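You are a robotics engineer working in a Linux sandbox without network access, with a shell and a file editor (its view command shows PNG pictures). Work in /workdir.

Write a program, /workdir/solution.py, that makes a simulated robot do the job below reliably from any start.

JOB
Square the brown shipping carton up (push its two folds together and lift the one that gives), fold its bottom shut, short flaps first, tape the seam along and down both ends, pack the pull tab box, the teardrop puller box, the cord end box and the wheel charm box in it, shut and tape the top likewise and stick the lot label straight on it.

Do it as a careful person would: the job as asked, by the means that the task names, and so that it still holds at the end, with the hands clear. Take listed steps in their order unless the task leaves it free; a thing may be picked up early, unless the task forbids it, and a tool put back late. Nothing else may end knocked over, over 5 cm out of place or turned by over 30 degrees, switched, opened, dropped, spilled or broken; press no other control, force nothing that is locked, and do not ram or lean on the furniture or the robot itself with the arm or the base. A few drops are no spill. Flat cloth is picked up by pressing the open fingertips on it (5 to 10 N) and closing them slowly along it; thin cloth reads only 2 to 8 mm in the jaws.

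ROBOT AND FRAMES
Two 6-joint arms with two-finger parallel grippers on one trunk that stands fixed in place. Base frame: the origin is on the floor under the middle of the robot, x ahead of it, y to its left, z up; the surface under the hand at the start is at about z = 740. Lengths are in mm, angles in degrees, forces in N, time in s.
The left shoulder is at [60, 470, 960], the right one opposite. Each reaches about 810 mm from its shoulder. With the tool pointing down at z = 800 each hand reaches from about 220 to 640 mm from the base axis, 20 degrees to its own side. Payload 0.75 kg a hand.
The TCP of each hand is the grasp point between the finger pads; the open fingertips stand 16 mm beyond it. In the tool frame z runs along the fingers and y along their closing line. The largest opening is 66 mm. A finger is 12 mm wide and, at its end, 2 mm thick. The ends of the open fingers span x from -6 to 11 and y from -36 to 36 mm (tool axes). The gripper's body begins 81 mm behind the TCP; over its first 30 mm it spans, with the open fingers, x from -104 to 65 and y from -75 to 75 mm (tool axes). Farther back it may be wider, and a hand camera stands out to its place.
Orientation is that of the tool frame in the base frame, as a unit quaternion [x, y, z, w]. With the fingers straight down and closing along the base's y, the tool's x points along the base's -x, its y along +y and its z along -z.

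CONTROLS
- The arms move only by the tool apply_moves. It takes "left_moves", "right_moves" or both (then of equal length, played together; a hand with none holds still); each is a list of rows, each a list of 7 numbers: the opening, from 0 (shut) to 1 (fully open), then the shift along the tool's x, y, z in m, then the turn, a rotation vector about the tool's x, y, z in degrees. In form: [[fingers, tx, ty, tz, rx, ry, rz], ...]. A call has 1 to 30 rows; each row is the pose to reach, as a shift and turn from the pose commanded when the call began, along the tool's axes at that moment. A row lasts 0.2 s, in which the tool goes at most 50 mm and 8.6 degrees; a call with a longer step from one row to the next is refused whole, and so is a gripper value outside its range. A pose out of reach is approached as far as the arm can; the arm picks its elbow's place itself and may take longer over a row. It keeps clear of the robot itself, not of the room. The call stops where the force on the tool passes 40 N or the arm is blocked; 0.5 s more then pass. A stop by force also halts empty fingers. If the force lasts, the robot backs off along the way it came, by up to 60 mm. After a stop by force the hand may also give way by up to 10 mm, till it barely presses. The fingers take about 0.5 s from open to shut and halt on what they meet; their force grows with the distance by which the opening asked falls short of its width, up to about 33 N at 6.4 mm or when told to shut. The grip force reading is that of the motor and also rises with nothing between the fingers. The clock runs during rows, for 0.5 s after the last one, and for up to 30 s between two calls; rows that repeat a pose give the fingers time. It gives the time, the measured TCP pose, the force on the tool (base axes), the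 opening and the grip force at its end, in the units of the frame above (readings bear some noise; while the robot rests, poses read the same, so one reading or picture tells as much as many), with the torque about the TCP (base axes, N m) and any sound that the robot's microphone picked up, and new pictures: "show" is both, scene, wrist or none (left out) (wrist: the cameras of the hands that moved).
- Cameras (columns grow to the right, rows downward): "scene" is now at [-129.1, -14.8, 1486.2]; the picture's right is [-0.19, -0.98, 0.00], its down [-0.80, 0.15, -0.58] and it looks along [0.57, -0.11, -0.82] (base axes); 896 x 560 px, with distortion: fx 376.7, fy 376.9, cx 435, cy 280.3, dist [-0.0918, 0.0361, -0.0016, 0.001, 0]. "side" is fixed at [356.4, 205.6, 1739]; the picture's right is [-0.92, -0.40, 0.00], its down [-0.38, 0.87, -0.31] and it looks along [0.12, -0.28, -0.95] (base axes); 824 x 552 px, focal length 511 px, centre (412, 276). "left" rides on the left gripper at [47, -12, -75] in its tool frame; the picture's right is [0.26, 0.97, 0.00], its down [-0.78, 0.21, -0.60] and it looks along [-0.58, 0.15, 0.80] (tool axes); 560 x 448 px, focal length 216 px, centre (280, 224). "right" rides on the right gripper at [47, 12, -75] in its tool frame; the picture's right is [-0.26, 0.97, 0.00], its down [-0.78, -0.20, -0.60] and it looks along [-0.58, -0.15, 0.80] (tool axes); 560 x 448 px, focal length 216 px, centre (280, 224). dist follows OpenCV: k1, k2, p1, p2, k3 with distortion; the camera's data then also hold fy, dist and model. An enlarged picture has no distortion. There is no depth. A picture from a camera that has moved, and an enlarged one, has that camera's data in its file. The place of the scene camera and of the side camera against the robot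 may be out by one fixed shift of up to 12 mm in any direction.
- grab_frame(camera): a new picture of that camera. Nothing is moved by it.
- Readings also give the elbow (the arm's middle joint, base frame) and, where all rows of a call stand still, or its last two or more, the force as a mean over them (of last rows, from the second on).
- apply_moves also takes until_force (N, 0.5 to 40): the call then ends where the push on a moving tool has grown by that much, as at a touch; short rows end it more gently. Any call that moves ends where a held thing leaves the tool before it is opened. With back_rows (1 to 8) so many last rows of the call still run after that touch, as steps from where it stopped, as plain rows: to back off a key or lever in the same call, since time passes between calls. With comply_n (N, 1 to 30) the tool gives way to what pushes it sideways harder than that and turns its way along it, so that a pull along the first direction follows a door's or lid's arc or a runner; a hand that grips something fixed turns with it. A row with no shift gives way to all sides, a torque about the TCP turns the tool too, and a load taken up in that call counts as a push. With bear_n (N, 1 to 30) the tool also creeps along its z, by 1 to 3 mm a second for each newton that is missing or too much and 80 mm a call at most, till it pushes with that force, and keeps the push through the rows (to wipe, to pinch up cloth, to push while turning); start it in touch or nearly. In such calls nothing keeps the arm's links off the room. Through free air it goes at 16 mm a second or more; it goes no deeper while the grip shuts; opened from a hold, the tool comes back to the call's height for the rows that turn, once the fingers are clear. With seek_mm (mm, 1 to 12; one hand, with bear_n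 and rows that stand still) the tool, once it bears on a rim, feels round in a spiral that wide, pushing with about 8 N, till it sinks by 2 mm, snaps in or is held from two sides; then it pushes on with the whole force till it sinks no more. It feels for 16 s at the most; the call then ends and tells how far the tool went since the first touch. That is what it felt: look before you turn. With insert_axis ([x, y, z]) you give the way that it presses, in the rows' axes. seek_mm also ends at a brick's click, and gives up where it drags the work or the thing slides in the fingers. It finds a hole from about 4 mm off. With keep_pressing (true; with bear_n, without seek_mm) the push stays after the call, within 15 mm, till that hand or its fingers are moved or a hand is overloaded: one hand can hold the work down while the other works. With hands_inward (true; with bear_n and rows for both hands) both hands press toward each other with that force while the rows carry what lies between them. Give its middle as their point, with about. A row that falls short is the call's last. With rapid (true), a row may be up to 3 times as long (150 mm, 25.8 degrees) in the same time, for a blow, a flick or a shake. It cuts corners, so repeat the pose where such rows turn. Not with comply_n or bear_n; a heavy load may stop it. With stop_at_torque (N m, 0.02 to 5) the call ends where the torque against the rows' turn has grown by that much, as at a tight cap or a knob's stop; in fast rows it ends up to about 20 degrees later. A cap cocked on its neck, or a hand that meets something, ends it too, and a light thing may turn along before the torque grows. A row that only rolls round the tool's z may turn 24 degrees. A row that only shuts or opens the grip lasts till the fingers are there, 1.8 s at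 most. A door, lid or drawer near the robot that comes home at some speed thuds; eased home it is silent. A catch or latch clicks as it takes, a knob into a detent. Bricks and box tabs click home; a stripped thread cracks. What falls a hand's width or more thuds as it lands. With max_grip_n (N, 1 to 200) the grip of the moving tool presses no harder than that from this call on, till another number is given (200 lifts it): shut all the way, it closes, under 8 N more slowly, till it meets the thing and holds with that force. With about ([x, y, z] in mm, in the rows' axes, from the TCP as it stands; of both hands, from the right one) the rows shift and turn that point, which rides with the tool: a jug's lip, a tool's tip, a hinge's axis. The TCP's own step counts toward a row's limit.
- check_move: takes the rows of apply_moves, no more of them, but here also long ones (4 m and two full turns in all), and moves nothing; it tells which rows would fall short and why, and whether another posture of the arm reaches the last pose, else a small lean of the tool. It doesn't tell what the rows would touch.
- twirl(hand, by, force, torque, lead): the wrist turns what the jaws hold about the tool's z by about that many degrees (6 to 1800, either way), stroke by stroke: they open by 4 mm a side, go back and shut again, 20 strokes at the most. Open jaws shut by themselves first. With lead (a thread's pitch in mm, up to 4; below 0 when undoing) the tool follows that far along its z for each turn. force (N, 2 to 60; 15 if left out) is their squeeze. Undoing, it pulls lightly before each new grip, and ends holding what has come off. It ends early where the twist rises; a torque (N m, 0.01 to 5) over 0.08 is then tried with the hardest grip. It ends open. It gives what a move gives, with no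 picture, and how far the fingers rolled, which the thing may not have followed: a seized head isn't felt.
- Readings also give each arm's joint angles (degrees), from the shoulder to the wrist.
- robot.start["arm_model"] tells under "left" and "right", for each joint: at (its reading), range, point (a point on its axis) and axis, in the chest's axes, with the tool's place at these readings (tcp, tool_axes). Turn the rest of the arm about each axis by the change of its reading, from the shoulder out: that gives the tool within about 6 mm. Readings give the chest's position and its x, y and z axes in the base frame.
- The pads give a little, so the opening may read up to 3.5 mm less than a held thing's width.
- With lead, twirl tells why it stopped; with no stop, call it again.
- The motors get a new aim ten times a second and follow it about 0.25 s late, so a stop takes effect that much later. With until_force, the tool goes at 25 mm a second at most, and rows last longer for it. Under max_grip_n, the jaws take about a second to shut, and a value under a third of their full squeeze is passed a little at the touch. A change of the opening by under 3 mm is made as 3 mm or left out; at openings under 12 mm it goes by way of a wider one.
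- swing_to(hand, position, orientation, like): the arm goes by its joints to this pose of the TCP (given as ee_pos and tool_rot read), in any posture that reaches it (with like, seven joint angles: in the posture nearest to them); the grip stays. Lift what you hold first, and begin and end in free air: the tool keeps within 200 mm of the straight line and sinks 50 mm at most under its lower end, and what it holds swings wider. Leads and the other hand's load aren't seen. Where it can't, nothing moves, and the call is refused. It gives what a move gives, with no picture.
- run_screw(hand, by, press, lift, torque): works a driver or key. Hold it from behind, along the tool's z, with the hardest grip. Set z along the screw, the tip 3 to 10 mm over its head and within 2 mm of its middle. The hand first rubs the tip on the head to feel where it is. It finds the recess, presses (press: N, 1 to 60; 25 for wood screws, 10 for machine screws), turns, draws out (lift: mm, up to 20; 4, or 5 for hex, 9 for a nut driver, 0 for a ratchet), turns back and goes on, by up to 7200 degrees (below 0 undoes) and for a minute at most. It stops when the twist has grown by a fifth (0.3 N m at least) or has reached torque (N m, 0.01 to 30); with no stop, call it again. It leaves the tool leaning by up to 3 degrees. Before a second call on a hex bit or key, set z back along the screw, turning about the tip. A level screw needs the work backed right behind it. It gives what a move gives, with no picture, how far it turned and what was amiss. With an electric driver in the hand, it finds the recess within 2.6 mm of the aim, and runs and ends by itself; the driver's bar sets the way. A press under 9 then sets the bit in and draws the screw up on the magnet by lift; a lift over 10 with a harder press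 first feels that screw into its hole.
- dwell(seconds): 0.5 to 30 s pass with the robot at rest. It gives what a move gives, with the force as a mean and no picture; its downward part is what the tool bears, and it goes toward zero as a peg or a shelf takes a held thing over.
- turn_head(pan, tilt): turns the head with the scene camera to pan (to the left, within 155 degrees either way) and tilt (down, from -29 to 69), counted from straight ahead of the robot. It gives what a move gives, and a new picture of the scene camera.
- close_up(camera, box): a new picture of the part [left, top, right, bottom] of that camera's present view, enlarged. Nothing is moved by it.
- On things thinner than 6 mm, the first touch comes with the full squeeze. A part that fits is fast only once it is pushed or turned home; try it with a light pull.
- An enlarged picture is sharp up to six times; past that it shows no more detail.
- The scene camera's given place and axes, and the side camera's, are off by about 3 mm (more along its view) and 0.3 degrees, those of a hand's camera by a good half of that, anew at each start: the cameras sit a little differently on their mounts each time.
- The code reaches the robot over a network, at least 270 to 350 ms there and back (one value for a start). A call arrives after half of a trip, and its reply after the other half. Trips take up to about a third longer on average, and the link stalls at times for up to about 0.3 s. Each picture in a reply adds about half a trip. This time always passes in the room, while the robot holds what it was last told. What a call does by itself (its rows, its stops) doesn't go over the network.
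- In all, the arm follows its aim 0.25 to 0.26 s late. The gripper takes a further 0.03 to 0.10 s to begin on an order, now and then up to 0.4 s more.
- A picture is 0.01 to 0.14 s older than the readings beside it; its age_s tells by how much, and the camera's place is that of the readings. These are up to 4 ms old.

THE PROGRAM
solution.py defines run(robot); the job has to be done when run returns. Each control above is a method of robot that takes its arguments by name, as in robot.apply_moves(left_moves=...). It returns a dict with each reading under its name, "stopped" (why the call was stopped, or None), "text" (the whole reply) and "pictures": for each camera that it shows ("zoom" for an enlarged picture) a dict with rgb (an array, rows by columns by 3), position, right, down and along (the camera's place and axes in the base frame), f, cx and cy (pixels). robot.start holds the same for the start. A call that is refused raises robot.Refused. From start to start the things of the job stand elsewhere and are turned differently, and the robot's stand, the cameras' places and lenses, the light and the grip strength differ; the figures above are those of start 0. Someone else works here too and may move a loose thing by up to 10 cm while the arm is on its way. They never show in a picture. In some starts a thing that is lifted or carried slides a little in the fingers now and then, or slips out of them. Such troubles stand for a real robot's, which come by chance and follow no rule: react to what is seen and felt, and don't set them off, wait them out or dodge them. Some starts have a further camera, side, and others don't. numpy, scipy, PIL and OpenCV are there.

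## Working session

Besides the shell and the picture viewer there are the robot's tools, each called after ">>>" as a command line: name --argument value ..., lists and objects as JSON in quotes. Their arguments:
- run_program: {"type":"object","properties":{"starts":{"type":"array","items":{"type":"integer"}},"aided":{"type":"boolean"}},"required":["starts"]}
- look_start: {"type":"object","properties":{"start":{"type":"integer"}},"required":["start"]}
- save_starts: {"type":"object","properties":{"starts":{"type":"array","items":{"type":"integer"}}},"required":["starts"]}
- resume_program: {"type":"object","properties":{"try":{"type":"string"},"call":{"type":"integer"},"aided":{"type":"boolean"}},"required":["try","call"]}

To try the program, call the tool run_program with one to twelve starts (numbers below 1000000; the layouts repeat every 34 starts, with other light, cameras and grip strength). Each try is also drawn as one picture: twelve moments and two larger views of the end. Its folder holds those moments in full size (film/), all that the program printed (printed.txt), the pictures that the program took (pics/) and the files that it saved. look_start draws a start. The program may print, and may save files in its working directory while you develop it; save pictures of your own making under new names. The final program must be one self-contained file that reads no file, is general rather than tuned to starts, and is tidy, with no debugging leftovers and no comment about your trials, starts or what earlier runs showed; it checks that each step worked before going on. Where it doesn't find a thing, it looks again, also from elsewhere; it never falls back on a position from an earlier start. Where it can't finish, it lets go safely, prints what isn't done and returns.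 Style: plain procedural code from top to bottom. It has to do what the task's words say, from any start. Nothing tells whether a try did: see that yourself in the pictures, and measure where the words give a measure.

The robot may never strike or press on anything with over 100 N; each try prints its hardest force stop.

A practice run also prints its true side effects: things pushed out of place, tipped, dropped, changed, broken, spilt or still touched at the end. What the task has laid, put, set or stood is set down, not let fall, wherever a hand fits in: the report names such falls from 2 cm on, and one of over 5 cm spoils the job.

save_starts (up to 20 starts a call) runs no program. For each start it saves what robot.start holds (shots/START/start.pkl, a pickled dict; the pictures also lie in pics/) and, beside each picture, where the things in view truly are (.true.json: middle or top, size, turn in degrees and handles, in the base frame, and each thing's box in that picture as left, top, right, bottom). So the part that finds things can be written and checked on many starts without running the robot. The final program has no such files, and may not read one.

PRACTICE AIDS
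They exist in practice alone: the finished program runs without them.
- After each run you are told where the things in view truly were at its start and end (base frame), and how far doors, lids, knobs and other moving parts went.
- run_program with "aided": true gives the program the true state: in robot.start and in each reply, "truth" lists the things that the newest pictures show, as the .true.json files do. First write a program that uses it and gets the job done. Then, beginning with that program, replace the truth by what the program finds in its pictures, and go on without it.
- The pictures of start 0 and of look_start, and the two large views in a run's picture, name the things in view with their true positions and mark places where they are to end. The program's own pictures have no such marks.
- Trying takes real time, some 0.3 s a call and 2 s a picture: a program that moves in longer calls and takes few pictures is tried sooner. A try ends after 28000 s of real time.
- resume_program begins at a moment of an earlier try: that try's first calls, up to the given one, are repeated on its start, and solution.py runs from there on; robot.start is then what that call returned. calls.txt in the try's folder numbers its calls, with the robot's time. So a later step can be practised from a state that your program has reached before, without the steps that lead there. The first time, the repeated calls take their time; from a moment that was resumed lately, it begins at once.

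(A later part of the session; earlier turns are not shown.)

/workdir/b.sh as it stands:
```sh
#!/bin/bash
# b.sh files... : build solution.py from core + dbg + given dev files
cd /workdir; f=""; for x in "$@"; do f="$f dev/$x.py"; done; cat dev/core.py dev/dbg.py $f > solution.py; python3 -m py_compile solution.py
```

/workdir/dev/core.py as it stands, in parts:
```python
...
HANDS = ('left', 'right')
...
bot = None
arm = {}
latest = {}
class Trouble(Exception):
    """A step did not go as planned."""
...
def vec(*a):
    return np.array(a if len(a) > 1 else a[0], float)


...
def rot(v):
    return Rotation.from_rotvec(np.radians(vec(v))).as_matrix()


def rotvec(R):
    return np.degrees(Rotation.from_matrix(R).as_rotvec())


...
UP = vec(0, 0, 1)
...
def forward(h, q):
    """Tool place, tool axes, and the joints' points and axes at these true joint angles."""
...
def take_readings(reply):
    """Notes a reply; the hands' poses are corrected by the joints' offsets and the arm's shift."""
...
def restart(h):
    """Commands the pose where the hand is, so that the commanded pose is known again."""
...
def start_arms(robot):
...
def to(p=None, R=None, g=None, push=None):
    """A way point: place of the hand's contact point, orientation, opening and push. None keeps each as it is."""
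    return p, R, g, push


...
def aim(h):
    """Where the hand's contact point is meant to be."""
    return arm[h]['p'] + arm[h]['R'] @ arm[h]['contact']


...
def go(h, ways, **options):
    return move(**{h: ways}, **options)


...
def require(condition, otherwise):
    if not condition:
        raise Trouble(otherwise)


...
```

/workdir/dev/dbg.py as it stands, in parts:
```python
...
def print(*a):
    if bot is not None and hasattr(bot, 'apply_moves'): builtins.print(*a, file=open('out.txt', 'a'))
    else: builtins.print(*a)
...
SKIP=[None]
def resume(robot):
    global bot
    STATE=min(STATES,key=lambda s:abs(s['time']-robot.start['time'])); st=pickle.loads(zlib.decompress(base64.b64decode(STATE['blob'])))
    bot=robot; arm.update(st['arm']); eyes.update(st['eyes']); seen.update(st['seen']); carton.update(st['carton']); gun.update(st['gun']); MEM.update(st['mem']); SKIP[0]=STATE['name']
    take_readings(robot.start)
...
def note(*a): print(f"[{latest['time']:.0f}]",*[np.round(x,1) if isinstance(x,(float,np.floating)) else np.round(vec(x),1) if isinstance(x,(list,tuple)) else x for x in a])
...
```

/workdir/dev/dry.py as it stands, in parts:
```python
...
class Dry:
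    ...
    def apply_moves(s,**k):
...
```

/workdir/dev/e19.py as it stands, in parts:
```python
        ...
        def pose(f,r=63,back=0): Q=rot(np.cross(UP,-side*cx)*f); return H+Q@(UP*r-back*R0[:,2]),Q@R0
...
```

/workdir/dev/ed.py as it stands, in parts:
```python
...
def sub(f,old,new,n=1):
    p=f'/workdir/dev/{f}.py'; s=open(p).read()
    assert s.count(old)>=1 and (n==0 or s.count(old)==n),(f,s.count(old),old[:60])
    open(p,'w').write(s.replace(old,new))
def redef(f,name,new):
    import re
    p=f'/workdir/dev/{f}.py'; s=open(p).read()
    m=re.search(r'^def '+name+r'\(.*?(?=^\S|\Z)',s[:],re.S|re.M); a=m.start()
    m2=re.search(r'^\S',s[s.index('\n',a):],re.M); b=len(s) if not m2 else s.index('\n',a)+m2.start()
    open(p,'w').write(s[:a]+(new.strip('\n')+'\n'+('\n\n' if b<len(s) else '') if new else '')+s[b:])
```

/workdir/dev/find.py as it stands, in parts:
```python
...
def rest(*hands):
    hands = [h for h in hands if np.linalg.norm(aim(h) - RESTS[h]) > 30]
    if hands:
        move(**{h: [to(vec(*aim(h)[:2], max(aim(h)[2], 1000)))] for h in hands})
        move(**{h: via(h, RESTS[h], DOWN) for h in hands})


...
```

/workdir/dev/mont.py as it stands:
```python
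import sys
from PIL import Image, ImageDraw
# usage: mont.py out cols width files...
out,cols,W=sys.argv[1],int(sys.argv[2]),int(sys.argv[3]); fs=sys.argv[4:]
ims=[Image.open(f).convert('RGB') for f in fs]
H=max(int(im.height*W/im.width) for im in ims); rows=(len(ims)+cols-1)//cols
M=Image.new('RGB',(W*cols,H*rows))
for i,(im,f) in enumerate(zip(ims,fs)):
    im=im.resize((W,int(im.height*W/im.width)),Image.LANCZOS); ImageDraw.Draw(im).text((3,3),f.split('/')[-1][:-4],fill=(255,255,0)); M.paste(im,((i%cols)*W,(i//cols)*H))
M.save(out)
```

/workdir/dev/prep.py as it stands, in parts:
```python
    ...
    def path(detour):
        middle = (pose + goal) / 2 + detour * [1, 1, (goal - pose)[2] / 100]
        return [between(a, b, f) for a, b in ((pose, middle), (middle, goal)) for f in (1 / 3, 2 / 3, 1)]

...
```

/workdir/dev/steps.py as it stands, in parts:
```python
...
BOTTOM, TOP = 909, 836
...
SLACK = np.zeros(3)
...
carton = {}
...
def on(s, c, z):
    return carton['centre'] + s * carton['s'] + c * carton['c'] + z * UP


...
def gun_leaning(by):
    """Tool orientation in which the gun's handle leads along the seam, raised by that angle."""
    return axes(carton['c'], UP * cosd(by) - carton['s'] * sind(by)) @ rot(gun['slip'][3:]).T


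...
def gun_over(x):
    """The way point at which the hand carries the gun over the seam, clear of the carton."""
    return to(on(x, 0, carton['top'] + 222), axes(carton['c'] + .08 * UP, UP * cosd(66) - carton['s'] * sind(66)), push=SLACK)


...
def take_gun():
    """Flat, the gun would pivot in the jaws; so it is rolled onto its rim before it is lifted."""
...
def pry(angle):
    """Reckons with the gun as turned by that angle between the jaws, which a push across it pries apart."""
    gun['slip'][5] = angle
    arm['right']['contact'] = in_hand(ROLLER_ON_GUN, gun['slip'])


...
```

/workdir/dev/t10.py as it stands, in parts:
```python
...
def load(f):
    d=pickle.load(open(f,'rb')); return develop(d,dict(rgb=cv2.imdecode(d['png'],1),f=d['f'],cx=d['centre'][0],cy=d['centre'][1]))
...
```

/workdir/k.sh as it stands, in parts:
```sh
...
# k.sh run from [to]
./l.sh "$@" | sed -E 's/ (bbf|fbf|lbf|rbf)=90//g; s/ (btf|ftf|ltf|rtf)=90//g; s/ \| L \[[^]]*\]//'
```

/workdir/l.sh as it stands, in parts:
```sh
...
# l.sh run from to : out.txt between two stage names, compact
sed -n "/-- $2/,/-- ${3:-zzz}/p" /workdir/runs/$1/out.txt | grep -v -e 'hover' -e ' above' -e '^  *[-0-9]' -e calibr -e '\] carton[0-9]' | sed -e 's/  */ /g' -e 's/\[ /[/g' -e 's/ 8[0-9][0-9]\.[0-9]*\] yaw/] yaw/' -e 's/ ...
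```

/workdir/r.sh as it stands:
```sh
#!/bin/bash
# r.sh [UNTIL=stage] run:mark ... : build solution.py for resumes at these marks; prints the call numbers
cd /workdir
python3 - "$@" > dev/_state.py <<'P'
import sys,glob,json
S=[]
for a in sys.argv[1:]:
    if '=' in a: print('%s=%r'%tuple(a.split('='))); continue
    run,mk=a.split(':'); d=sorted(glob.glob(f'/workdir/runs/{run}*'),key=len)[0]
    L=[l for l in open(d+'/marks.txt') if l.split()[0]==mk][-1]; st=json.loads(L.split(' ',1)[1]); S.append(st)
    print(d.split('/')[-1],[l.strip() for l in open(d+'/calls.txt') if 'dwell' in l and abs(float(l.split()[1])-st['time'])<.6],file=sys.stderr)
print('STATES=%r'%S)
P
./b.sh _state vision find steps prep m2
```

```bash
cd /workdir && python3 dev/mont.py v/a.png 2 700 runs/075_start9/pics/147_zoom.png runs/075_start9/pics/148_left.png; cat runs/075_start9/printed.txt | cut -c1-300 | tail; grep -n "hover\|take_box" runs/075_start9/log.txt | head -12 | cut -c1-200
```

```text
12:81 park_gun:1193 grip_gun:1163 hover:861 r [241 -514 1055] e[1.7 -1.1 1.6] r[-0 -0 0] F[-2 1 -2] w65.9 q[-16 -33 120 3 93 -14]
13:86 park_gun:1193 grip_gun:1163 hover:862 r [430 -410 844] e[-0.1 -0.1 -0.5] r[-0 -0 -0] F[2 -1 5] w65.9 q[10 16 112 -0 52 6]
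21:111 park_boxes:1704 park_box:1689 take_box:1639 hover:861 l [243 523 1041] e[-2.7 -0.3 -1 ] r[-0 0 0] F[1 -0 -0] w65.9 q[-15 -33 121 -0 90 -19]
22:117 park_boxes:1704 park_box:1689 take_box:1639 hover:862 l [299 139 833] e[-0.7 -0.4 -0.9] r[0 0 -0] F[1 -3 5] w65.9 q[63 15 117 -29 37 45]
23:120 park_boxes:1704 park_box:1689 take_box:1645 l [332 132 790] e[-0 -0.7 0.5] r[0 0 0] F[-4 7 3] w65.9 q[59 24 113 -32 32 46]
24:124 park_boxes:1704 park_box:1689 take_box:1647 l [336 137 754] e[-0.7 0.1 -1 ] r[-0 -0 0] F[-2 4 5] w54.5 q[58 29 114 -39 26 53]
25:126 park_boxes:1704 park_box:1689 take_box:1651 l [336 137 816] e[-1.5 1 -2 ] r[0 0 0] F[0 0 -12] w54.3 q[58 20 113 -29 34 41]
35:152 park_boxes:1704 park_box:1689 take_box:1639 hover:861 l [290 375 870] e[0.4 -1.7 1 ] r[-0 -0 -0] F[-1 0 -8] w65.7 q[36 -1 130 -18 64 135]
36:160 park_boxes:1704 park_box:1689 take_box:1639 hover:862 l [512 175 830] e[-0.1 -0.1 -0.7] r[-0 0 -0] F[3 -2 4] w65.7 q[27 37 80 20 52 -62]
37:166 park_boxes:1704 park_box:1689 take_box:1645 l [515 161 814] e[0.1 -0.3 0.9] r[-0 -0 0] F[14 -6 -5] w62.5 q[28 40 77 20 52 -56]
39:176 park_boxes:1704 park_box:1689 take_box:1639 hover:861 l [512 176 1002] e[0.1 -0.4 2.1] r[-0 -0 -0] F[8 -4 -0] w65.5 q[27 29 59 16 80 -49]
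40:178 park_boxes:1704 park_box:1689 take_box:1639 hover:862 l [512 176 830] e[0.3 -0.6 0.2] r[0 -0 -0] F[2 -0 3] w65.5 q[27 37 80 19 53 -62]
```

View /workdir/v/a.png

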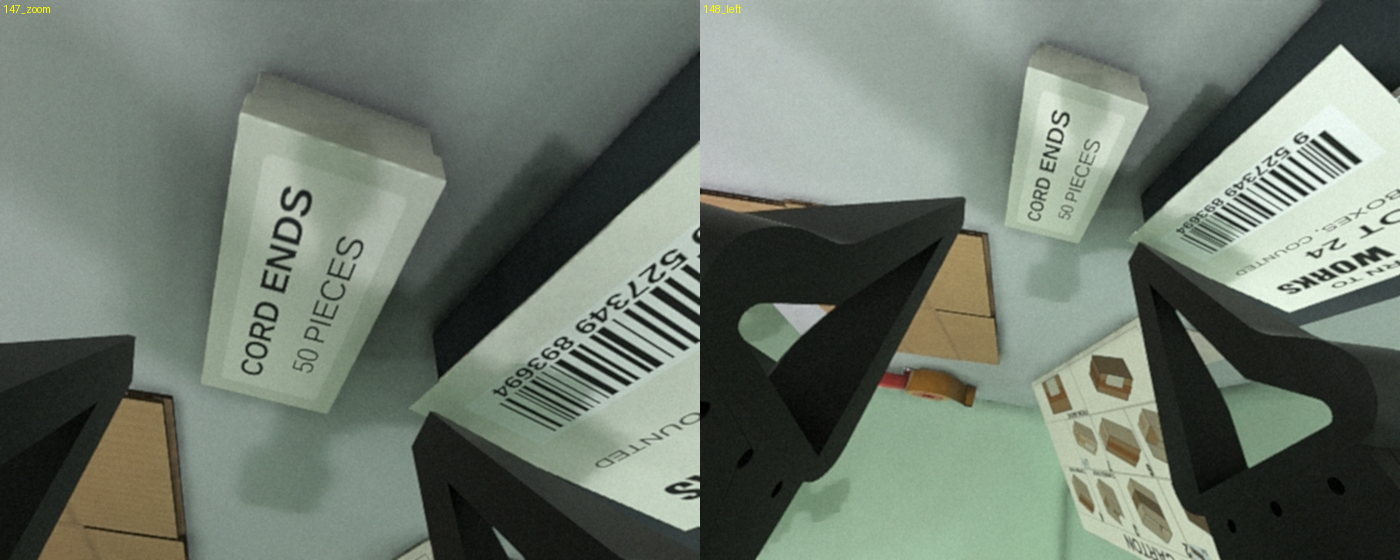

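```bash
cd /workdir && for r in 075_start29 075_start0 074_start27 074_start6; do echo $r; grep -E "tape_seam:12(76|8[0-9])|tape_seam:12[0-9]+ tape_wall" runs/$r/log.txt | awk '{print}' | grep -o -E " r \[.*" | awk '{print}' | sed -E 's/ e\[.*F\[/ F[/' | grep -E "q\[(8|9)" | cut -c1-80 | head -8; done; grep -n -A60 -- "-- gunb" runs/075_start0/out.txt | grep -v "F [0-9]" | cut -c1-230 | sed -E 's/ (bbf|fbf|lbf|rbf)=90//g' | head -70
```

```text
075_start29
 r [340 4 921] F[-1 -13 4] w22.0 q[83 32 79 -98 61 -112]
 r [333 22 921] F[0 -14 3] w22.2 q[85 37 71 -96 62 -118]
 r [325 41 921] F[0 -18 -4] w21.7 q[86 41 64 -96 63 -118]
 r [323 44 901] F[0 -19 -4] w21.7 q[87 48 57 -99 64 -126]
 r [327 35 899] F[-0 25 -9] w21.7 q[86 47 61 -100 64 -124]
 r [328 32 897] F[-2 -8 -1] w22.8 q[86 47 61 -100 65 -126]
 r [328 32 897] F[-2 -2 -2] w23.8 q[86 47 60 -100 66 -129]
 r [328 32 897] F[-2 0 -2] w24.5 q[86 48 60 -100 66 -132]
075_start0
 r [340 -1 921] F[-1 -14 2] w22.6 q[84 33 75 -93 64 -117]
 r [333 17 921] F[1 -16 3] w22.6 q[85 38 67 -91 65 -122]
 r [325 36 921] F[-2 -20 -5] w21.7 q[87 42 60 -91 66 -122]
 r [323 39 901] F[-1 -22 -3] w21.7 q[87 50 52 -94 68 -131]
 r [328 34 886] F[2 24 -7] w21.7 q[87 50 57 -96 67 -127]
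074_start27
074_start6
 r [320 37 899] F[-1 29 -8] w21.8 q[88 50 52 -93 68 -132]
 r [321 34 897] F[-3 -10 -2] w24.1 q[87 50 53 -94 70 -133]
 r [321 34 897] F[-0 -3 -3] w25.5 q[87 50 53 -94 70 -137]
 r [321 34 897] F[-2 4 -2] w26.7 q[87 50 52 -94 70 -141]
 r [321 34 897] F[-1 2 -2] w28.1 q[87 50 52 -94 70 -145]
 r [321 34 879] F[-1 6 1] w28.1 q[88 51 54 -95 70 -143]
 r [321 34 857] F[-2 5 1] w28.1 q[88 53 55 -96 70 -141]
 r [301 55 959] F[-0 11 -9] w24.6 q[84 24 77 -91 61 -97]
65:[553] -- gunb
66-[574]   gun true roller [-178.9  -35.8   34.6] rot [-4.5  3.   1.5] seen [-179.   -32.2    5. ]
67-[581] gun10 [13.   0.3  2.2 -0.1 13.7  0.3] share 0.48
68-[581]   gun true roller [-175.3  -39.5   49.8] rot [-1.3  8.2  0.9] seen [-159.5  -33.    50. ]
69-Trying again, as the tape gun slipped in the hand.
70-[586] gun11 [12.9  0.5  2.3 -0.1 13.5  0.1] share 0.48
71-[586]   gun true roller [-175.7  -40.5   45.8] rot [-0.3  7.2  1.1] seen [-159.8  -32.    49.7]
72-[607] search tape gun
73-[634]   gun true roller [-184.1  -35.2   15.1] rot [0.6 4.1 0.7] seen [-179.   -32.2    5. ]
74-[640] gun12 [-3.  -0.6 -0.5 -0.2  4.6  0.1] share 0.73
75-[640]   gun true roller [-183.6  -39.5   16.7] rot [1.3 4.3 0.4] seen [-180.9  -33.2   19.3]
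76-[640] carton13 [377.2 -85.3  23.5  -2.4] share 0.75
77-located   t=640 d [  4.3   2.2 862.7] yaw -2.1 tilt 1 lw=89 | L [ 6.1 -3.4 -2.3] R [ 1.4  1.5 -0.3] roller [-232.5   47.7  911.6] a 124
78-[653] gun14 [-3.6 -0.4 -0.2 -0.1  4.7 -0. ] share 0.60
79-[653]   gun true roller [-178.8  -37.5   20.5] rot [0.8 4.2 0.2] seen [-181.6  -32.6   19.6]
80-gun       t=662 d [  4.3   2.5 862.7] yaw -2.0 tilt 1 lw=89 | L [ 6.1 -3.2 -2.3] R [1.3 4.  4.9] roller [-139.1    7.7  860.9] a 92
81-wall-46   t=667 d [  3.    2.9 861.9] yaw -2.1 tilt 0 lw=89 | L [ 4.5 -2.8 -2.3] R [ 3.6 -2.5 -1.2] roller [-127.4   -5.1  859.6] a 89
83-wall-46   t=671 d [  3.    2.9 861.9] yaw -2.1 tilt 0 lw=89 | L [ 4.5 -2.7 -2.3] R [ 5.2 -0.9  1.3] roller [-125.7    0.5  861.1] a 90
85-wall-46   t=675 d [  3.    2.9 861.9] yaw -2.1 tilt 0 lw=89 | L [ 4.4 -2.7 -2.3] R [ 5.5 -1.1  1.7] roller [-126.4    1.8  861.5] a 89
87-wall-46   t=679 d [  3.    3.  861.7] yaw -2.1 tilt 0 lw=89 | L [ 4.3 -2.6 -2.4] R [ 4.8 -0.8  2. ] roller [-127.4   -5.2  860.6] a 89
89-wall-46   t=683 d [  2.8   3.1 861.7] yaw -2.1 tilt 0 lw=89 | L [ 4.2 -2.4 -2.2] R [ 3.4 -1.   2. ] roller [-127.2   -5.3  860.6] a 89
91-wall-46   t=686 d [  2.8   3.1 861.7] yaw -2.1 tilt 0 lw=89 | L [ 4.2 -2.3 -2.2] R [ 1.6 -0.2  2.6] roller [-124.6    1.6  861.7] a 90
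93-   >> heard: rip
94-wall-30   t=691 d [  2.9   3.1 861.7] yaw -2.1 tilt 0 lw=89 | L [ 4.2 -2.3 -2.2] R [ 5.2 -2.5 -3.2] roller [-126.6   -2.3  871.4] a 90
96-wall-14   t=695 d [  2.9   3.2 861.7] yaw -2.1 tilt 0 lw=89 | L [ 4.2 -2.2 -2.2] R [ 5.  -3.1 -4.2] roller [-125.9   -6.9  886.7] a 90
98-   >> heard: rip
99-wall2     t=699 d [  3.1   3.3 861.7] yaw -2.0 tilt 0 lw=89 | L [ 4.2 -2.1 -2.2] R [ 6.1 -3.  -2.7] roller [-125.9   -8.   903.3] a 91
101-over      t=705 d [  3.5   3.3 861.9] yaw -2.0 tilt 0 lw=89 | L [ 4.6 -2.2 -2.1] R [-1.7  2.1  0.8] roller [-99.1   0.4 921.8] a 91
102-   >> heard: rip
103-edge      t=709 d [  2.4   3.5 861.1] yaw -2.0 tilt 0 lw=89 | L [ 3.9 -2.1 -2.1] R [3.7 3.1 5.2] roller [-84.1  -0.1 920.3] a 92
104-   >> heard: rip, rip
105-half      t=719 d [  2.2   3.7 861.2] yaw -1.9 tilt 0 btf=2 lw=89 | L [ 9.1  9.2 -0.2] R [4.1 3.2 5.1] roller [  8.   -2.  919.9] a 92
106-   >> heard: rip
107-s60       t=724 d [  2.2   3.7 861.2] yaw -1.9 tilt 0 btf=2 lw=89 | L [ 9.1  9.1 -0.1] R [-7.2 -3.9  0.4] roller [ 40.3  -1.4 919.9] a 57
108-   >> heard: rip
109-s92       t=728 d [  2.2   3.7 861.2] yaw -1.9 tilt 0 btf=2 lw=89 | L [ 9.   9.2 -0. ] R [-3.6 -8.4 -3.9] roller [ 74.9  -4.7 920.2] a 41
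110-   >> heard: rip
111-s112      t=732 d [  2.2   3.7 861.2] yaw -1.9 tilt 0 btf=2 lw=89 | L [ 9.1  9.2 -0.1] R [-3.  -6.6 -5.3] roller [ 96.   -6.  919.3] a 39
112-s132      t=736 d [  2.2   3.7 861.2] yaw -1.9 tilt 0 btf=2 lw=89 | L [8.9 9.3 0. ] R [ 8.4 -3.8 -9.7] roller [140.8  -3.  904. ] a 47
113-beyond    t=740 d [  2.2   3.7 861.2] yaw -1.9 tilt 0 btf=2 lw=89 | L [ 8.9  9.3 -0. ] R [0.7 6.  8.2] roller [136.5   6.4 901. ] a 37
114-   >> stopped in row 3 (right hand): the force on the tool passed its limit at 40 N (the readings are from after the stop); the commanded pose is now the measured one
115-Trying again, as stopped in row 3 (right hand): the force on the tool passed its limit at 40 N (the readings are from after the stop); the commanded pose is now the measured one.
116-   >> heard: snap
117-[756] gun15 [-5.2 -0.5 -0.8 -0.2  2.   0.6] share 0.64
118-[756]   gun true roller [-188.6  -43.8   11.6] rot [-0.8  2.   2. ] seen [-183.6  -34.7   10.8]
119-[793]   gun true roller [-182.   -35.5   10.3] rot [0.5 2.4 0.9] seen [-179.   -32.2    5. ]
120-[800] gun16 [-4.8 -0.6 -0.3  0.   4.6  0.1] share 0.73
121-[800]   gun true roller [-186.5  -35.7   15.1] rot [ 1.4  3.6 -0.5] seen [-182.7  -33.    19.1]
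122-shut      t=805 d [  8.3  13.7 864.6] yaw -2.4 tilt 2 btf=10 lw=89 | L [13.  17.9 -0.4] R [2.4 2.9 3.2] roller [-235.    37.9  911.6] a 124
123-[805] carton17 [388.3 -78.8  24.5  -1.8] share 0.74
124-located   t=805 d [  6.8   1.7 864.6] yaw -3.5 tilt 2 btf=11 lw=89 | L [12.7 18.1 -0.4] R [2.4 3.  3.2] roller [-234.9   32.8  912. ] a 124
125-[816] gun18 [-5.6 -0.4  0.3  0.1  4.4 -0.2] share 0.61grep: runs/074_start27/log.txt: No such file or directory
```

```bash
cd /workdir && cat > dev/e39.py <<'P'
def run(robot):
    resume(robot); SKIP[0]=None
    carton['top']=BOTTOM
    take_gun(); s,c=carton['s'],carton['c']
    go('left',[to(push=SLACK),to(aim('left')+120*UP)]); rest('left')
    go('right', gun_over(-172), step=25, turn=5); pry(0)
    go('right', to(on(0,0,1020),gun_leaning(50)),step=15)
    go('right', to(on(100,0,1000),gun_leaning(40)),step=15)
    for elbow in (58,50,43):
        while arm['right']['q'][2]>elbow: go('right',to(aim('right')+5*s),step=3)
        p=aim('right')
        for step in (1.5,3,5,10,25):
            res=[]
            for tgt in (p-25*s,p):
                try: go('right',to(tgt),step=step); res.append(arm['right']['force'].round())
                except Trouble as t:
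                    res.append(str(t)[:16]+str(t)[60:75])
                    for _ in range(4):
                        try: go('right',to(tgt),step=1.5); break
                        except Trouble: res.append('again')
            note(elbow,step,*res,arm['right']['angles'])
P
./r.sh 075_start6:gunb 075_start0:gunb; ./b.sh _state vision find steps prep e39
```

```text
075_start6 ['331 563.3 s dwell']
075_start0 ['329 553.2 s dwell']
```

>>> resume_program --try "075_start6" --call 331

```text
start 6: the program ran to its end; ended at 721 s after 72 calls; force stops 4, the hardest at 40 N; side effects: tape gun is still touched; picture: runs/078_start6/film.png
truly, at the start (base frame, mm): brown shipping carton middle [370.0, -240.0, 742.0], turned -90.0 degrees; pull tab box middle [265.0, -31.0, 757.0], turned 176.0 degrees; brown shipping carton inside top [330.0, -240.0, 818.0], turned -90.0 degrees; teardrop puller box middle [265.0, 91.0, 757.0], turned -38.0 degrees; cord end box middle [458.0, -63.0, 757.0], turned 121.0 degrees; wheel charm box middle [423.0, 71.0, 757.0], turned -21.0 degrees; lot label middle [554.0, 15.0, 815.0], turned -90.0 degrees; brown shipping carton left wall middle [370.0, -205.0, 748.0], turned to 2.0 degrees (shut 90.0, open 0.0); brown shipping carton back wall middle [370.0, -390.0, 751.0], turned to 178.0 degrees (shut 90.0, open 0.0); brown shipping carton front top flap middle [454.0, -240.0, 742.0], turned to 0.0 degrees (shut 90.0, open 0.0); brown shipping carton left top flap middle [450.0, -205.0, 748.0], turned to 0.0 degrees (shut 90.0, open 0.0); brown shipping carton back top flap middle [454.0, -390.0, 751.0], turned to 0.0 degrees (shut 90.0, open 0.0); brown shipping carton left bottom flap middle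 [290.0, -205.0, 748.0], turned to 0.0 degrees (shut 90.0, open 0.0); brown shipping carton front bottom flap middle [286.0, -240.0, 742.0], turned to 0.0 degrees (shut 90.0, open 0.0); brown shipping carton back bottom flap middle [286.0, -390.0, 751.0], turned to 0.0 degrees (shut 90.0, open 0.0); label feeder middle [580.0, 15.0, 777.0], turned -90.0 degrees
truly, at the end (base frame, mm): brown shipping carton middle [312.0, -111.0, 861.0], turned -69.0 degrees; pull tab box middle [447.0, 282.0, 757.0], turned -91.0 degrees; brown shipping carton inside top [384.0, -84.0, 901.0], turned -69.0 degrees; teardrop puller box middle [293.0, 285.0, 757.0], turned 90.0 degrees; cord end box middle [528.0, 288.0, 757.0], turned 89.0 degrees; wheel charm box middle [368.0, 287.0, 757.0], turned -91.0 degrees; lot label middle [554.0, 15.0, 815.0], turned -90.0 degrees; red tape gun middle [297.0, 118.0, 1129.0], turned -65.0 degrees; brown shipping carton left bottom flap middle [357.0, -16.0, 905.0], turned to 87.8 degrees (shut 90.0, open 0.0); brown shipping carton left wall middle [344.0, 19.0, 861.0], turned to 89.0 degrees (shut 90.0, open 0.0); brown shipping carton front bottom flap middle [340.0, -101.0, 931.0], turned to 51.9 degrees (shut 90.0, open 0.0); brown shipping carton back bottom flap middle [428.0, -70.0, 930.0], turned to 53.2 degrees (shut 90.0, open 0.0); brown shipping carton left top flap middle [344.0, 19.0, 782.0], turned to 0.0 degrees (shut 90.0, open 0.0); brown shipping carton back wall middle [456.0, -59.0, 861.0], turned to 91.0 degrees (shut 90.0, open 0.0); brown shipping carton right bottom flap middle [411.0, -154.0, 905.0], turned to 87.9 degrees (shut 90.0, open 0.0); brown shipping carton front top flap middle [312.0, -111.0, 778.0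], turned to 0.5 degrees (shut 90.0, open 0.0)
truly, parts that move: brown shipping carton left wall turns from 90 (shut) to 0 (open) degrees: 2 at the start, 2 to 135 on the way, 89 at the end; brown shipping carton back wall turns from 90 (shut) to 0 (open) degrees: 178 at the start, 45 to 178 on the way, 91 at the end; brown shipping carton front top flap turns from 90 (shut) to 0 (open) degrees: 0 at the start, -0.6 to 2.3 on the way, 0.5 at the end; brown shipping carton left top flap turns from 90 (shut) to 0 (open) degrees: 0 at the start, 0 to 0 on the way, 0 at the end; brown shipping carton back top flap turns from 90 (shut) to 0 (open) degrees: 0 at the start, 0 to 2.9 on the way, 1.4 at the end; brown shipping carton left bottom flap turns from 90 (shut) to 0 (open) degrees: 0 at the start, -0.7 to 90 on the way, 87.8 at the end; brown shipping carton front bottom flap turns from 90 (shut) to 0 (open) degrees: 0 at the start, -1.4 to 90.3 on the way, 51.9 at the end; brown shipping carton back bottom flap turns from 90 (shut) to 0 (open) degrees: 0 at the start, -7 to 90.3 on the way, 53.2 at the end
```

```bash
cd /workdir && cut -c1-200 runs/078_start6/out.txt | sed 's/(the readings.*//' | tail -24
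```

```text
[590] gun01 [ 0.2 -0.7 -2.2 -0.7  4.7 -0.1] share 0.68
[624] 58 1.5 [ 1. 23. -3.] [ -1. -20.  -8.] [  84.2   36.6   55.7  -89.5   66.4 -138.6]
[630] 58 3 [ 2. 24. -4.] [ -1. -20.  -7.] [  84.3   36.6   56.2  -90.    66.5 -138. ]
[634] 58 5 [ 2. 23. -3.] [ -2. -20.  -6.] [  84.3   36.5   56.1  -89.6   66.4 -138.2]
[637] 58 10 [ 2. 23. -3.] [ -1. -20.  -8.] [  84.3   36.5   56.2  -89.9   66.4 -137.9]
[639] 58 25 [ 3. 21. -4.] [ -1. -19.  -7.] [  84.5   36.7   56.3  -90.1   66.4 -137.5]
[653] 50 1.5 [ 1. 25. -3.] [ -1. -21.  -7.] [  85.1   42.3   45.8  -87.7   67.7 -143. ]
[658] 50 3 [ 2. 25. -2.] [ -1. -22.  -7.] [  85.2   41.7   47.1  -88.3   67.5 -142.1]
[662] 50 5 [ 3. 26. -3.] [ -2. -22.  -7.] [  85.2   42.    46.4  -88.1   67.6 -142.6]
[665] 50 10 [ 1. 25. -3.] [ -1. -22.  -7.] [  85.3   41.9   46.6  -88.    67.8 -142.5]
   >> stopped in row 1 (right hand): the force on the tool passed its limit at 40 N 
[674] 50 25 stopped in row 1its limit at 40 [ -1. -20.  -8.] [  85.7   42.1   47.7  -89.    67.5 -143. ]
[686] 43 1.5 [ 1. 27. -3.] [ -1. -24.  -8.] [  86.    45.7   40.7  -87.5   68.2 -146.4]
[691] 43 3 [ 2. 28. -3.] [ -1. -24.  -8.] [  86.1   45.7   40.4  -87.8   68.4 -146.9]
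   >> stopped in row 4 (right hand): the force on the tool passed its limit at 40 N 
[700] 43 5 stopped in row 4its limit at 40 [ -1. -24.  -8.] [  86.5   46.    41.   -89.1   68.6 -146. ]
   >> stopped in row 3 (right hand): the force on the tool passed its limit at 40 N 
[710] 43 10 stopped in row 3its limit at 40 [ -1. -22.  -8.] [  86.9   45.8   42.5  -90.7   68.6 -145.4]
   >> stopped in row 1 (right hand): the force on the tool passed its limit at 40 N 
[720] 43 25 stopped in row 1its limit at 40 [ -0. -22.  -8.] [  87.2   46.6   42.3  -91.    67.8 -147.4]
```

```bash
cd /workdir && cat dev/ed.py dev/dry.py; grep -n "flat_report\|lip\| 40 \| top \| rest " runs/075_start{0,6,29,27,18}/out.txt | cut -c9-220 | head -50
```

```text
"""ed.py helper: sub(file, old, new)"""
def sub(f,old,new,n=1):
    p=f'/workdir/dev/{f}.py'; s=open(p).read()
    assert s.count(old)>=1 and (n==0 or s.count(old)==n),(f,s.count(old),old[:60])
    open(p,'w').write(s.replace(old,new))
def redef(f,name,new):
    import re
    p=f'/workdir/dev/{f}.py'; s=open(p).read()
    m=re.search(r'^def '+name+r'\(.*?(?=^\S|\Z)',s[:],re.S|re.M); a=m.start()
    m2=re.search(r'^\S',s[s.index('\n',a):],re.M); b=len(s) if not m2 else s.index('\n',a)+m2.start()
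    open(p,'w').write(s[:a]+(new.strip('\n')+'\n'+('\n\n' if b<len(s) else '') if new else '')+s[b:])
"""dry.py [start]: plays solution.py on a kinematic stand-in; prints per-call joint margins where they are poor"""
import sys,pickle,builtins,traceback,numpy as np
G={'__name__':'sol'}; exec(compile(open('/workdir/solution.py').read(),'solution.py','exec'),G); globals().update({k:v for k,v in G.items() if k not in('print','__name__')})
VERB='-v' in sys.argv
sys.path.insert(0,'/workdir/dev'); from sweep import cloud; CL=cloud(.5)[::3]
class Dry:
    class Refused(Exception): pass
    def __init__(s,st):
        s.start=st; s.q={h:vec(st[h+'_joint angles'])[JOINTS] for h in HANDS}; s.t=0; s.g={h:1 for h in HANDS}; s.cmd={}
        start_arms(s)
    def reply(s):
        r={'stopped':None,'text':'heard: rip','time':s.t,'chest position':s.start['chest position']}
        for h in HANDS:
            p,R=forward(h,s.q[h])[:2]
            r.update({h+'_ee_pos':p,h+'_tool_rot':Rotation.from_matrix(R).as_quat(),h+'_joint angles':np.insert(s.q[h],2,0),h+'_wrist_force':np.zeros(3),h+'_torque':np.zeros(3),h+'_gripper_width':max(66*s.g[h],51 if getattr(s,'grip',0)==14 and h=='left' else 21 if arm[h]['contact'] is G['MIDDLE'] else 3),h+'_gripper_force':0})
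        return r
    def line(s): return ' '.join([f'{f.name}:{f.lineno}' for f in traceback.extract_stack() if f.filename=='solution.py' and f.lineno>OFFS and f.name not in('run','job','both')][-2:])
    def apply_moves(s,**k):
        s.grip=k.get('max_grip_n',getattr(s,'grip',0))
        for h in HANDS:
            if h+'_moves' not in k: continue
            p0,R0=s.cmd[h]; Q=[s.q[h]]; miss=0
            for r in k[h+'_moves']:
                s.cmd[h]=p0+R0@vec(r[1:4])*1000,R0@rot(r[4:]); s.g[h]=r[0]; q,m=inverse(h,*s.cmd[h],Q[-1]); Q.append(q); miss=max(miss,m)
            Q=vec(Q); s.q[h]=Q[-1]; lo,hi=arm[h]['range']; mar=np.minimum(Q-lo,hi-Q).min(0); jump=np.abs(np.diff(Q,axis=0)).max()
            bad=[f'miss {miss:.0f}']*int(miss>1)+[f'elbow {Q[:,2].min():.0f}']*int(Q[:,2].min()<38)+[f'pitch {np.abs(Q[:,4]).min():.0f}']*int(np.abs(Q[:,4]).min()<13)+[f'j{mar.argmin()} margin {mar.min():.0f}']*int(mar.min()<5)+[f'jump {jump:.0f}']*int(jump>22)
            P=np.vstack([CL@(R0@rot(r[4:])).T+p0+R0@vec(r[1:4])*1000 for r in k[h+'_moves']]); P=P[P[:,2]<843]; bad+=[f'plate {P[:,0].min():.0f}'] if len(P) and P[:,0].min()<183 else []
            if arm[h]['holds']=='tape gun':
                zz=[-(R0@rot(r[4:]))[2,2] for r in k[h+'_moves'] if (p0+R0@vec(r[1:4])*1000)[2]>850]; bad+=[f'steep {max(zz):.2f}'] if zz and max(zz)>.52 else []
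            if bad or VERB: print('L',s.line(),h[0],aim(h).round(),Q[-1].round(),*bad)
        s.t+=.2*len(r)+1; return s.reply()
    def swing_to(s,hand,position,orientation,like=None):
        s.cmd[hand]=vec(position),Rotation.from_quat(orientation).as_matrix(); s.q[hand],m=inverse(hand,*s.cmd[hand],vec(like)[JOINTS])
        if m>1 or VERB: print('L',s.line(),'swing',hand,s.q[hand].round(),round(m))
        return s.reply()
    def dwell(s,seconds): return s.reply()
OFFS=open('/workdir/solution.py').read().split('# ---- end of aids')[0].count('\n')+1+(2 if 'STATES' in G else 0)
G['DRY']=True; G['print']=lambda *a:None
for n in ('snap','mark','others','angs','rep','note'): G[n]=lambda *a,**k:None
G['carton_pose']=lambda show=True:G['EXPECT']
def feel(ways,**k):
    for h in ways: G['move'](**{h:to(vec(*aim(h)[:2],744 if k.get('hold')==5 else 740))}); arm[h]['at']=arm[h]['p'].copy(); arm[h]['facing']=arm[h]['R']
    return True
G['feel']=feel; G['lag']=lambda h:np.zeros(3); G['require']=lambda *a:None
L=pickle.load(open('/workdir/dev/layouts.pkl','rb'))
if 'find' in G:
    G['find']=lambda name,hand=None:seen[name]
    G['glance']=lambda name,cam,near:near
    def sg(): gun['slip']=np.zeros(6); return 0
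    G['see_gun_in_hand']=sg; G['look']=G['spot_rectangle']=G['keepview']=lambda *a:None
    G['see_carton']=lambda parts,spread,guess:vec(guess)
    G['far_things']=lambda:vec([(seen["label"][0]+45,y) for y in np.arange(-450,-140,20)+seen["label"][1]])
    def fr(tag,goal=None):
        if tag=='dragged': seen['flat carton']=goal
    G['flat_report']=fr
st=pickle.load(open('/workdir/shots/29/start.pkl','rb'))
for n in [int(a) for a in sys.argv[1:] if a.isdigit()] or [29]:
    print('== layout',n)
    if 'find' in G: seen.clear(); seen.update({k:v.copy() for k,v in L[n].items() if k in THINGS}); G['table_edges']=lambda:L[n]['edges']
    try: G['run'](Dry(st))
    except Trouble as e: print('TROUBLE',e)
    if 'find' in G and VERB: print({k[:4]:v.round().tolist() for k,v in seen.items()})
_start0/out.txt:31:[333] lip in 0 4.2
_start0/out.txt:32:[335] lip 742.1 6.5 2.9
_start0/out.txt:33:[351] 40 true ([512.0, -183.0, 742.0], -36.0, 0) wall 39.1 goal None L [4.6 0.3 1. ] R [-0.2 -1.6 -0.4]
_start0/out.txt:35:[362] top true ([520.0, -177.0, 742.0], -35.0, 0) wall 135.0 goal None L [10.1  3.9  0.6] R [ 2.4 -0.2  7. ]
_start0/out.txt:36:[368] rest true ([520.0, -176.0, 742.0], -35.0, 0) wall 83.4 goal None L [10.4  4.2  0.7] R [-1.1  0.1  0.2]
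_start0/out.txt:38:[379] top true ([524.0, -172.0, 742.0], -34.0, 0) wall 135.0 goal None L [14.   6.5  0.9] R [ 3.4 -1.   7.8]
_start0/out.txt:39:[385] rest true ([525.0, -172.0, 742.0], -34.0, 0) wall 89.5 goal None L [14.3  6.8  1. ] R [ 0.2 -0.1 -0.2]
_start0/out.txt:69:Trying again, as the tape gun slipped in the hand.
_start0/out.txt:114:   >> stopped in row 3 (right hand): the force on the tool passed its limit at 40 N (the readings are from after the stop); the commanded pose is now the measured one
_start0/out.txt:115:Trying again, as stopped in row 3 (right hand): the force on the tool passed its limit at 40 N (the readings are from after the stop); the commanded pose is now the measured one.
_start6/out.txt:32:[332] lip in 25 4.5
_start6/out.txt:34:[335] lip 743.0 6.5 3.1
_start6/out.txt:35:[352] 40 true ([441.0, -248.0, 742.0], -30.0, 0) wall 40.0 goal None L [4.  2.  0.2] R [ 1.9 -1.2  0.7]
_start6/out.txt:37:[363] top true ([447.0, -244.0, 742.0], -29.0, 0) wall 135.0 goal None L [7.6 3.8 0.2] R [ 4.  -1.3  7.6]
_start6/out.txt:38:[369] rest true ([447.0, -244.0, 742.0], -29.0, 0) wall 83.4 goal None L [7.8 3.8 0.2] R [-1.  -0.2 -2.5]
_start6/out.txt:40:[381] top true ([455.0, -238.0, 742.0], -27.0, 0) wall 135.0 goal None L [12.5  6.   0.1] R [ 5.5 -2.4  8.6]
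_start6/out.txt:41:[387] rest true ([455.0, -238.0, 742.0], -27.0, 0) wall 89.7 goal None L [12.4  6.   0.2] R [-0.6 -1.1 -2. ]
_start6/out.txt:112:   >> stopped in row 3 (right hand): the force on the tool passed its limit at 40 N (the readings are from after the stop); the commanded pose is now the measured one
_start6/out.txt:113:Trying again, as stopped in row 3 (right hand): the force on the tool passed its limit at 40 N (the readings are from after the stop); the commanded pose is now the measured one.
_start6/out.txt:114:   >> stopped in row 3 (right hand): the force on the tool passed its limit at 40 N (the readings are from after the stop); the commanded pose is now the measured one
_start6/out.txt:115:TROUBLE stopped in row 3 (right hand): the force on the tool passed its limit at 40 N (the readings are from after the stop); the commanded pose is now the measured one ['run:1901', 'job:1888'
_start29/out.txt:19:Trying again, as the cord end box slipped out of the hand.
_start29/out.txt:31:[308] lip in 0 3.6
_start29/out.txt:32:[311] lip 744.5 6.5 2.8
_start29/out.txt:33:[325] 40 true ([524.0, -67.0, 742.0], -3.0, 0) wall 38.9 goal None L [2.1 0.6 1.2] R [ 4.9 -4.8  1.2]
_start29/out.txt:35:[335] top true ([524.0, -66.0, 742.0], -3.0, 0) wall 135.0 goal None L [2.6 1.2 1.1] R [ 2.1 -1.1  6.8]
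_start29/out.txt:36:[341] rest true ([524.0, -65.0, 742.0], -3.0, 0) wall 80.7 goal None L [2.6 1.2 1. ] R [-1.1 -0.8  0.5]
_start29/out.txt:38:[351] top true ([526.0, -63.0, 742.0], -2.0, 0) wall 135.0 goal None L [4.  2.4 1.2] R [1.9 1.3 7.4]
_start29/out.txt:39:[357] rest true ([526.0, -62.0, 742.0], -2.0, 0) wall 88.0 goal None L [4.4 2.7 1.1] R [-0.8 -0.9 -0.2]
_start29/out.txt:136:[705] -- flip
_start27/out.txt:30:[284] lip in 25 5.4
_start27/out.txt:31:[287] lip 740.6 6.5 3.4
_start27/out.txt:32:[301] 40 true ([479.0, -124.0, 742.0], -6.0, 0) wall 40.3 goal None L [3.4 1.3 0.9] R [ 2.9 -3.3  1.8]
_start27/out.txt:34:[311] top true ([483.0, -119.0, 742.0], -5.0, 0) wall 135.0 goal None L [ 1.8  2.1 -2.2] R [ 4.7 -0.3  7.4]
_start27/out.txt:35:[317] rest true ([482.0, -117.0, 742.0], -5.0, 0) wall 81.5 goal None L [ 1.8  2.  -2.1] R [-0.9 -0.3  0.7]
_start27/out.txt:37:[327] top true ([493.0, -45.0, 742.0], -10.0, 0) wall 108.0 goal None L [ 1.8  2.1 -2.1] R [0.9 2.6 3.8]
_start27/out.txt:38:[333] rest true ([493.0, -45.0, 742.0], -10.0, 0) wall 81.5 goal None L [ 1.8  2.1 -2.1] R [-1.3 -0.7  0.4]
_start27/out.txt:40:   >> stopped in row 9 (right hand): the force on the tool passed its limit at 40 N (the readings are from after the stop); the commanded pose is now the measured one
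_start27/out.txt:41:Trying again, as stopped in row 9 (right hand): the force on the tool passed its limit at 40 N (the readings are from after the stop); the commanded pose is now the measured one.
_start18/out.txt:31:[288] lip in 50 3.8
_start18/out.txt:32:[290] lip 741.1 6.5 2.7
_start18/out.txt:33:[307] 40 true ([458.0, -239.0, 742.0], -32.0, 0) wall 39.1 goal None L [ 4.6  2.1 -0.1] R [ 1.  -2.6  0.3]
_start18/out.txt:35:[317] top true ([465.0, -235.0, 742.0], -30.0, 0) wall 135.0 goal None L [7.5 3.7 0. ] R [ 3.6 -2.   6.1]
_start18/out.txt:36:[323] rest true ([465.0, -235.0, 742.0], -30.0, 0) wall 82.6 goal None L [7.7 3.8 0.1] R [ 0.2 -0.8 -0.7]
_start18/out.txt:38:[334] top true ([472.0, -230.0, 742.0], -28.0, 0) wall 135.0 goal None L [11.2  5.7 -0.3] R [ 4.6 -1.4  7.3]
_start18/out.txt:39:[340] rest true ([472.0, -230.0, 742.0], -28.0, 0) wall 88.9 goal None L [11.2  5.7 -0.2] R [-0.1 -0.4 -0.1]
```

```bash
cd /workdir && cat dev/sweep.py && cat > /tmp/p1.py <<'P'
import sys; sys.path.insert(0,'/workdir/dev')
from ed import *
# ---- motion layer: slow rows near full stretch, resume after a stop by friction
redef('core','send','''
def send(rows, again=3, **options):
    """Plays rows of commanded poses, {hand: [(p, R, g)]}. It goes on after a stop that only a flap or a stretched arm causes."""
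    fine = {h: [] for h in rows}
    before = {h: arm[h]['sent'] for h in rows}
    for i in range(len(next(iter(rows.values())))):
        parts = int(max(rows_needed(h, before[h], rows[h][i]) for h in rows)) + 1
        for h in rows:
            (p0, R0), (p, R, g) = before[h], rows[h][i]
            fine[h] += [(p0 + (p - p0) * k / parts, R0 @ rot(rotvec(R0.T @ R) * k / parts), g) for k in range(1, parts + 1)]
            before[h] = p, R
    count = len(next(iter(fine.values())))
    for i in range(0, count, 30):
        moves = {}
        for h in fine:
            p0, R0 = arm[h]['sent']
            moves[h + '_moves'] = [list(map(float, np.r_[g, R0.T @ (p - p0) / 1000, rotvec(R0.T @ R)]))
                                   for p, R, g in fine[h][i:i + 30]]
            arm[h]['sent'] = fine[h][min(i + 30, count) - 1][:2]
        why = take_readings(bot.apply_moves(**moves, **options))['stopped']
        if not why and 'out of reach' not in latest['text']:
            continue
        plans = {h: dict(arm[h]) for h in HANDS}
        for h in HANDS:
            restart(h)
        stop = re.search(r'row (\\d+) \\((\\w+) hand', why or '')
        require(stop, why or 'a pose was out of reach')
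        a = arm[stop.group(2)]
        if 'left the tool' in why and a['holds']:
            lost = a['holds']
            a.update(holds=None, load=0.0)
            raise Trouble(f'the {lost} slipped out of the hand')
        require(again and ('left the tool' in why or re.search('limit at 4[01] N', why) and a['angles'][2] < 62), why)
        done = i + int(stop.group(1)) - 1
        rest = {h: fine[h][done:] if h in fine else [plans[h]['sent'] + (plans[h]['g'],)] * (count - done) for h in HANDS}
        for h in HANDS:
            arm[h].update({key: plans[h][key] for key in ('p', 'R', 'q', 'push', 'side', 'trim')})
        return send(rest, again - 1, **options)
''')
sub('core','def send(rows, again',"""def rows_needed(h, start, end):
    \"\"\"The rows that a step takes. A stretched arm goes slowly, or its joints' friction would read as a collision.\"\"\"
    was, now = (np.linalg.norm(pose[0] - 200 * pose[1][:, 2] - arm[h]['shoulder']) for pose in (start, end))
    return max(np.linalg.norm(end[0] - start[0]) / 48, np.linalg.norm(rotvec(start[1].T @ end[1])) / 8.4,
               (was - now) / np.interp(was, [490, 535, 550, 565], [50, 12, 4, 2.2]))


def send(rows, again""")
P
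python3 /tmp/p1.py; grep -rh "left the tool" runs/*/out.txt | sort | uniq -c | sort -rn | head -4 | cut -c1-250; grep -rh ">> stopped" runs/0[67]*/out.txt | sed -E 's/[0-9]+/N/g' | sort | uniq -c | sort -rn | cut -c1-220
python3 - <<'P'
import pickle,numpy as np
st=pickle.load(open('/workdir/shots/29/start.pkl','rb')); m=st['arm_model']['right']; print(m['range']); print(np.round(m['point'],1).tolist())
exec(open('/workdir/dev/core.py').read())
class R: start=st
start_arms(R)
for e in (35,40,45,50,55,60,65,70):
    p,Rm,_,_=forward('right',vec(0,30,e,0,60,0)); print(e,np.linalg.norm(p-200*Rm[:,2]-arm['right']['shoulder']).round(),end='; ')
P
```

```text
"""hand point cloud (tool frame)"""
import numpy as np
def _b(xs,ys,zs,d=8):
    g=lambda a:np.linspace(a[0],a[1],int(abs(a[1]-a[0])/d)+2)
    P=np.array([(x,y,z) for x in g(xs) for y in g(ys) for z in g(zs)]); return P
def cloud(g=1):
    P=[_b((-22,30),(-75,75),(-108,-81)),_b((45,65),(-15,15),(-95,-73)),_b((-104,0),(-22,22),(-140,-100)),_b((-30,30),(-30,30),(-200,-108),15)]
    for z in np.arange(16,-82,-6):
        f=np.clip((16-z)/74,0,1); t=2+min(16-z,60)*.36
        for s in(1,-1): P.append(_b((-3-25*f,8+20*f),(s*33*g,s*(33*g+t)),(z,z)))
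    return np.vstack(P)
      3    >> stopped in row 11 (right hand): the held thing left the tool; the commanded pose is now the measured one
      2    >> stopped in row 5 (left hand): the held thing left the tool; the commanded pose is now the measured one
      2    >> stopped in row 3 (right hand): the held thing left the tool; the commanded pose is now the measured one
      2    >> stopped in row 14 (right hand): the held thing left the tool; the commanded pose is now the measured one
     14    >> stopped in row N (right hand): the force on the tool passed its limit at N N (the readings are from after the stop); the commanded pose is now the measured one
      6    >> stopped in row N (right hand): the held thing left the tool; the commanded pose is now the measured one
      6    >> stopped in row N (left hand): the force on the tool passed its limit at N N (the readings are from after the stop); the commanded pose is now the measured one
      3    >> stopped in row N (left hand): the held thing left the tool; the commanded pose is now the measured one
[[-175.0, 175.0], [-104.0, 70.0], [0.0, 0.0], [2.0, 178.0], [-175.0, 175.0], [-105.0, 126.0], [-175.0, 175.0]]
[[60.0, -470.0, -48.1], [60.0, -470.0, 0.0], [60.0, -470.0, 0.0], [149.5, -300.2, 238.1], [240.9, -126.7, 277.5], [286.6, -40.0, 297.2], [285.8, -41.4, 192.5]]
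35 593.0; 40 587.0; 45 580.0; 50 571.0; 55 562.0; 60 552.0; 65 540.0; 70 528.0; 
```

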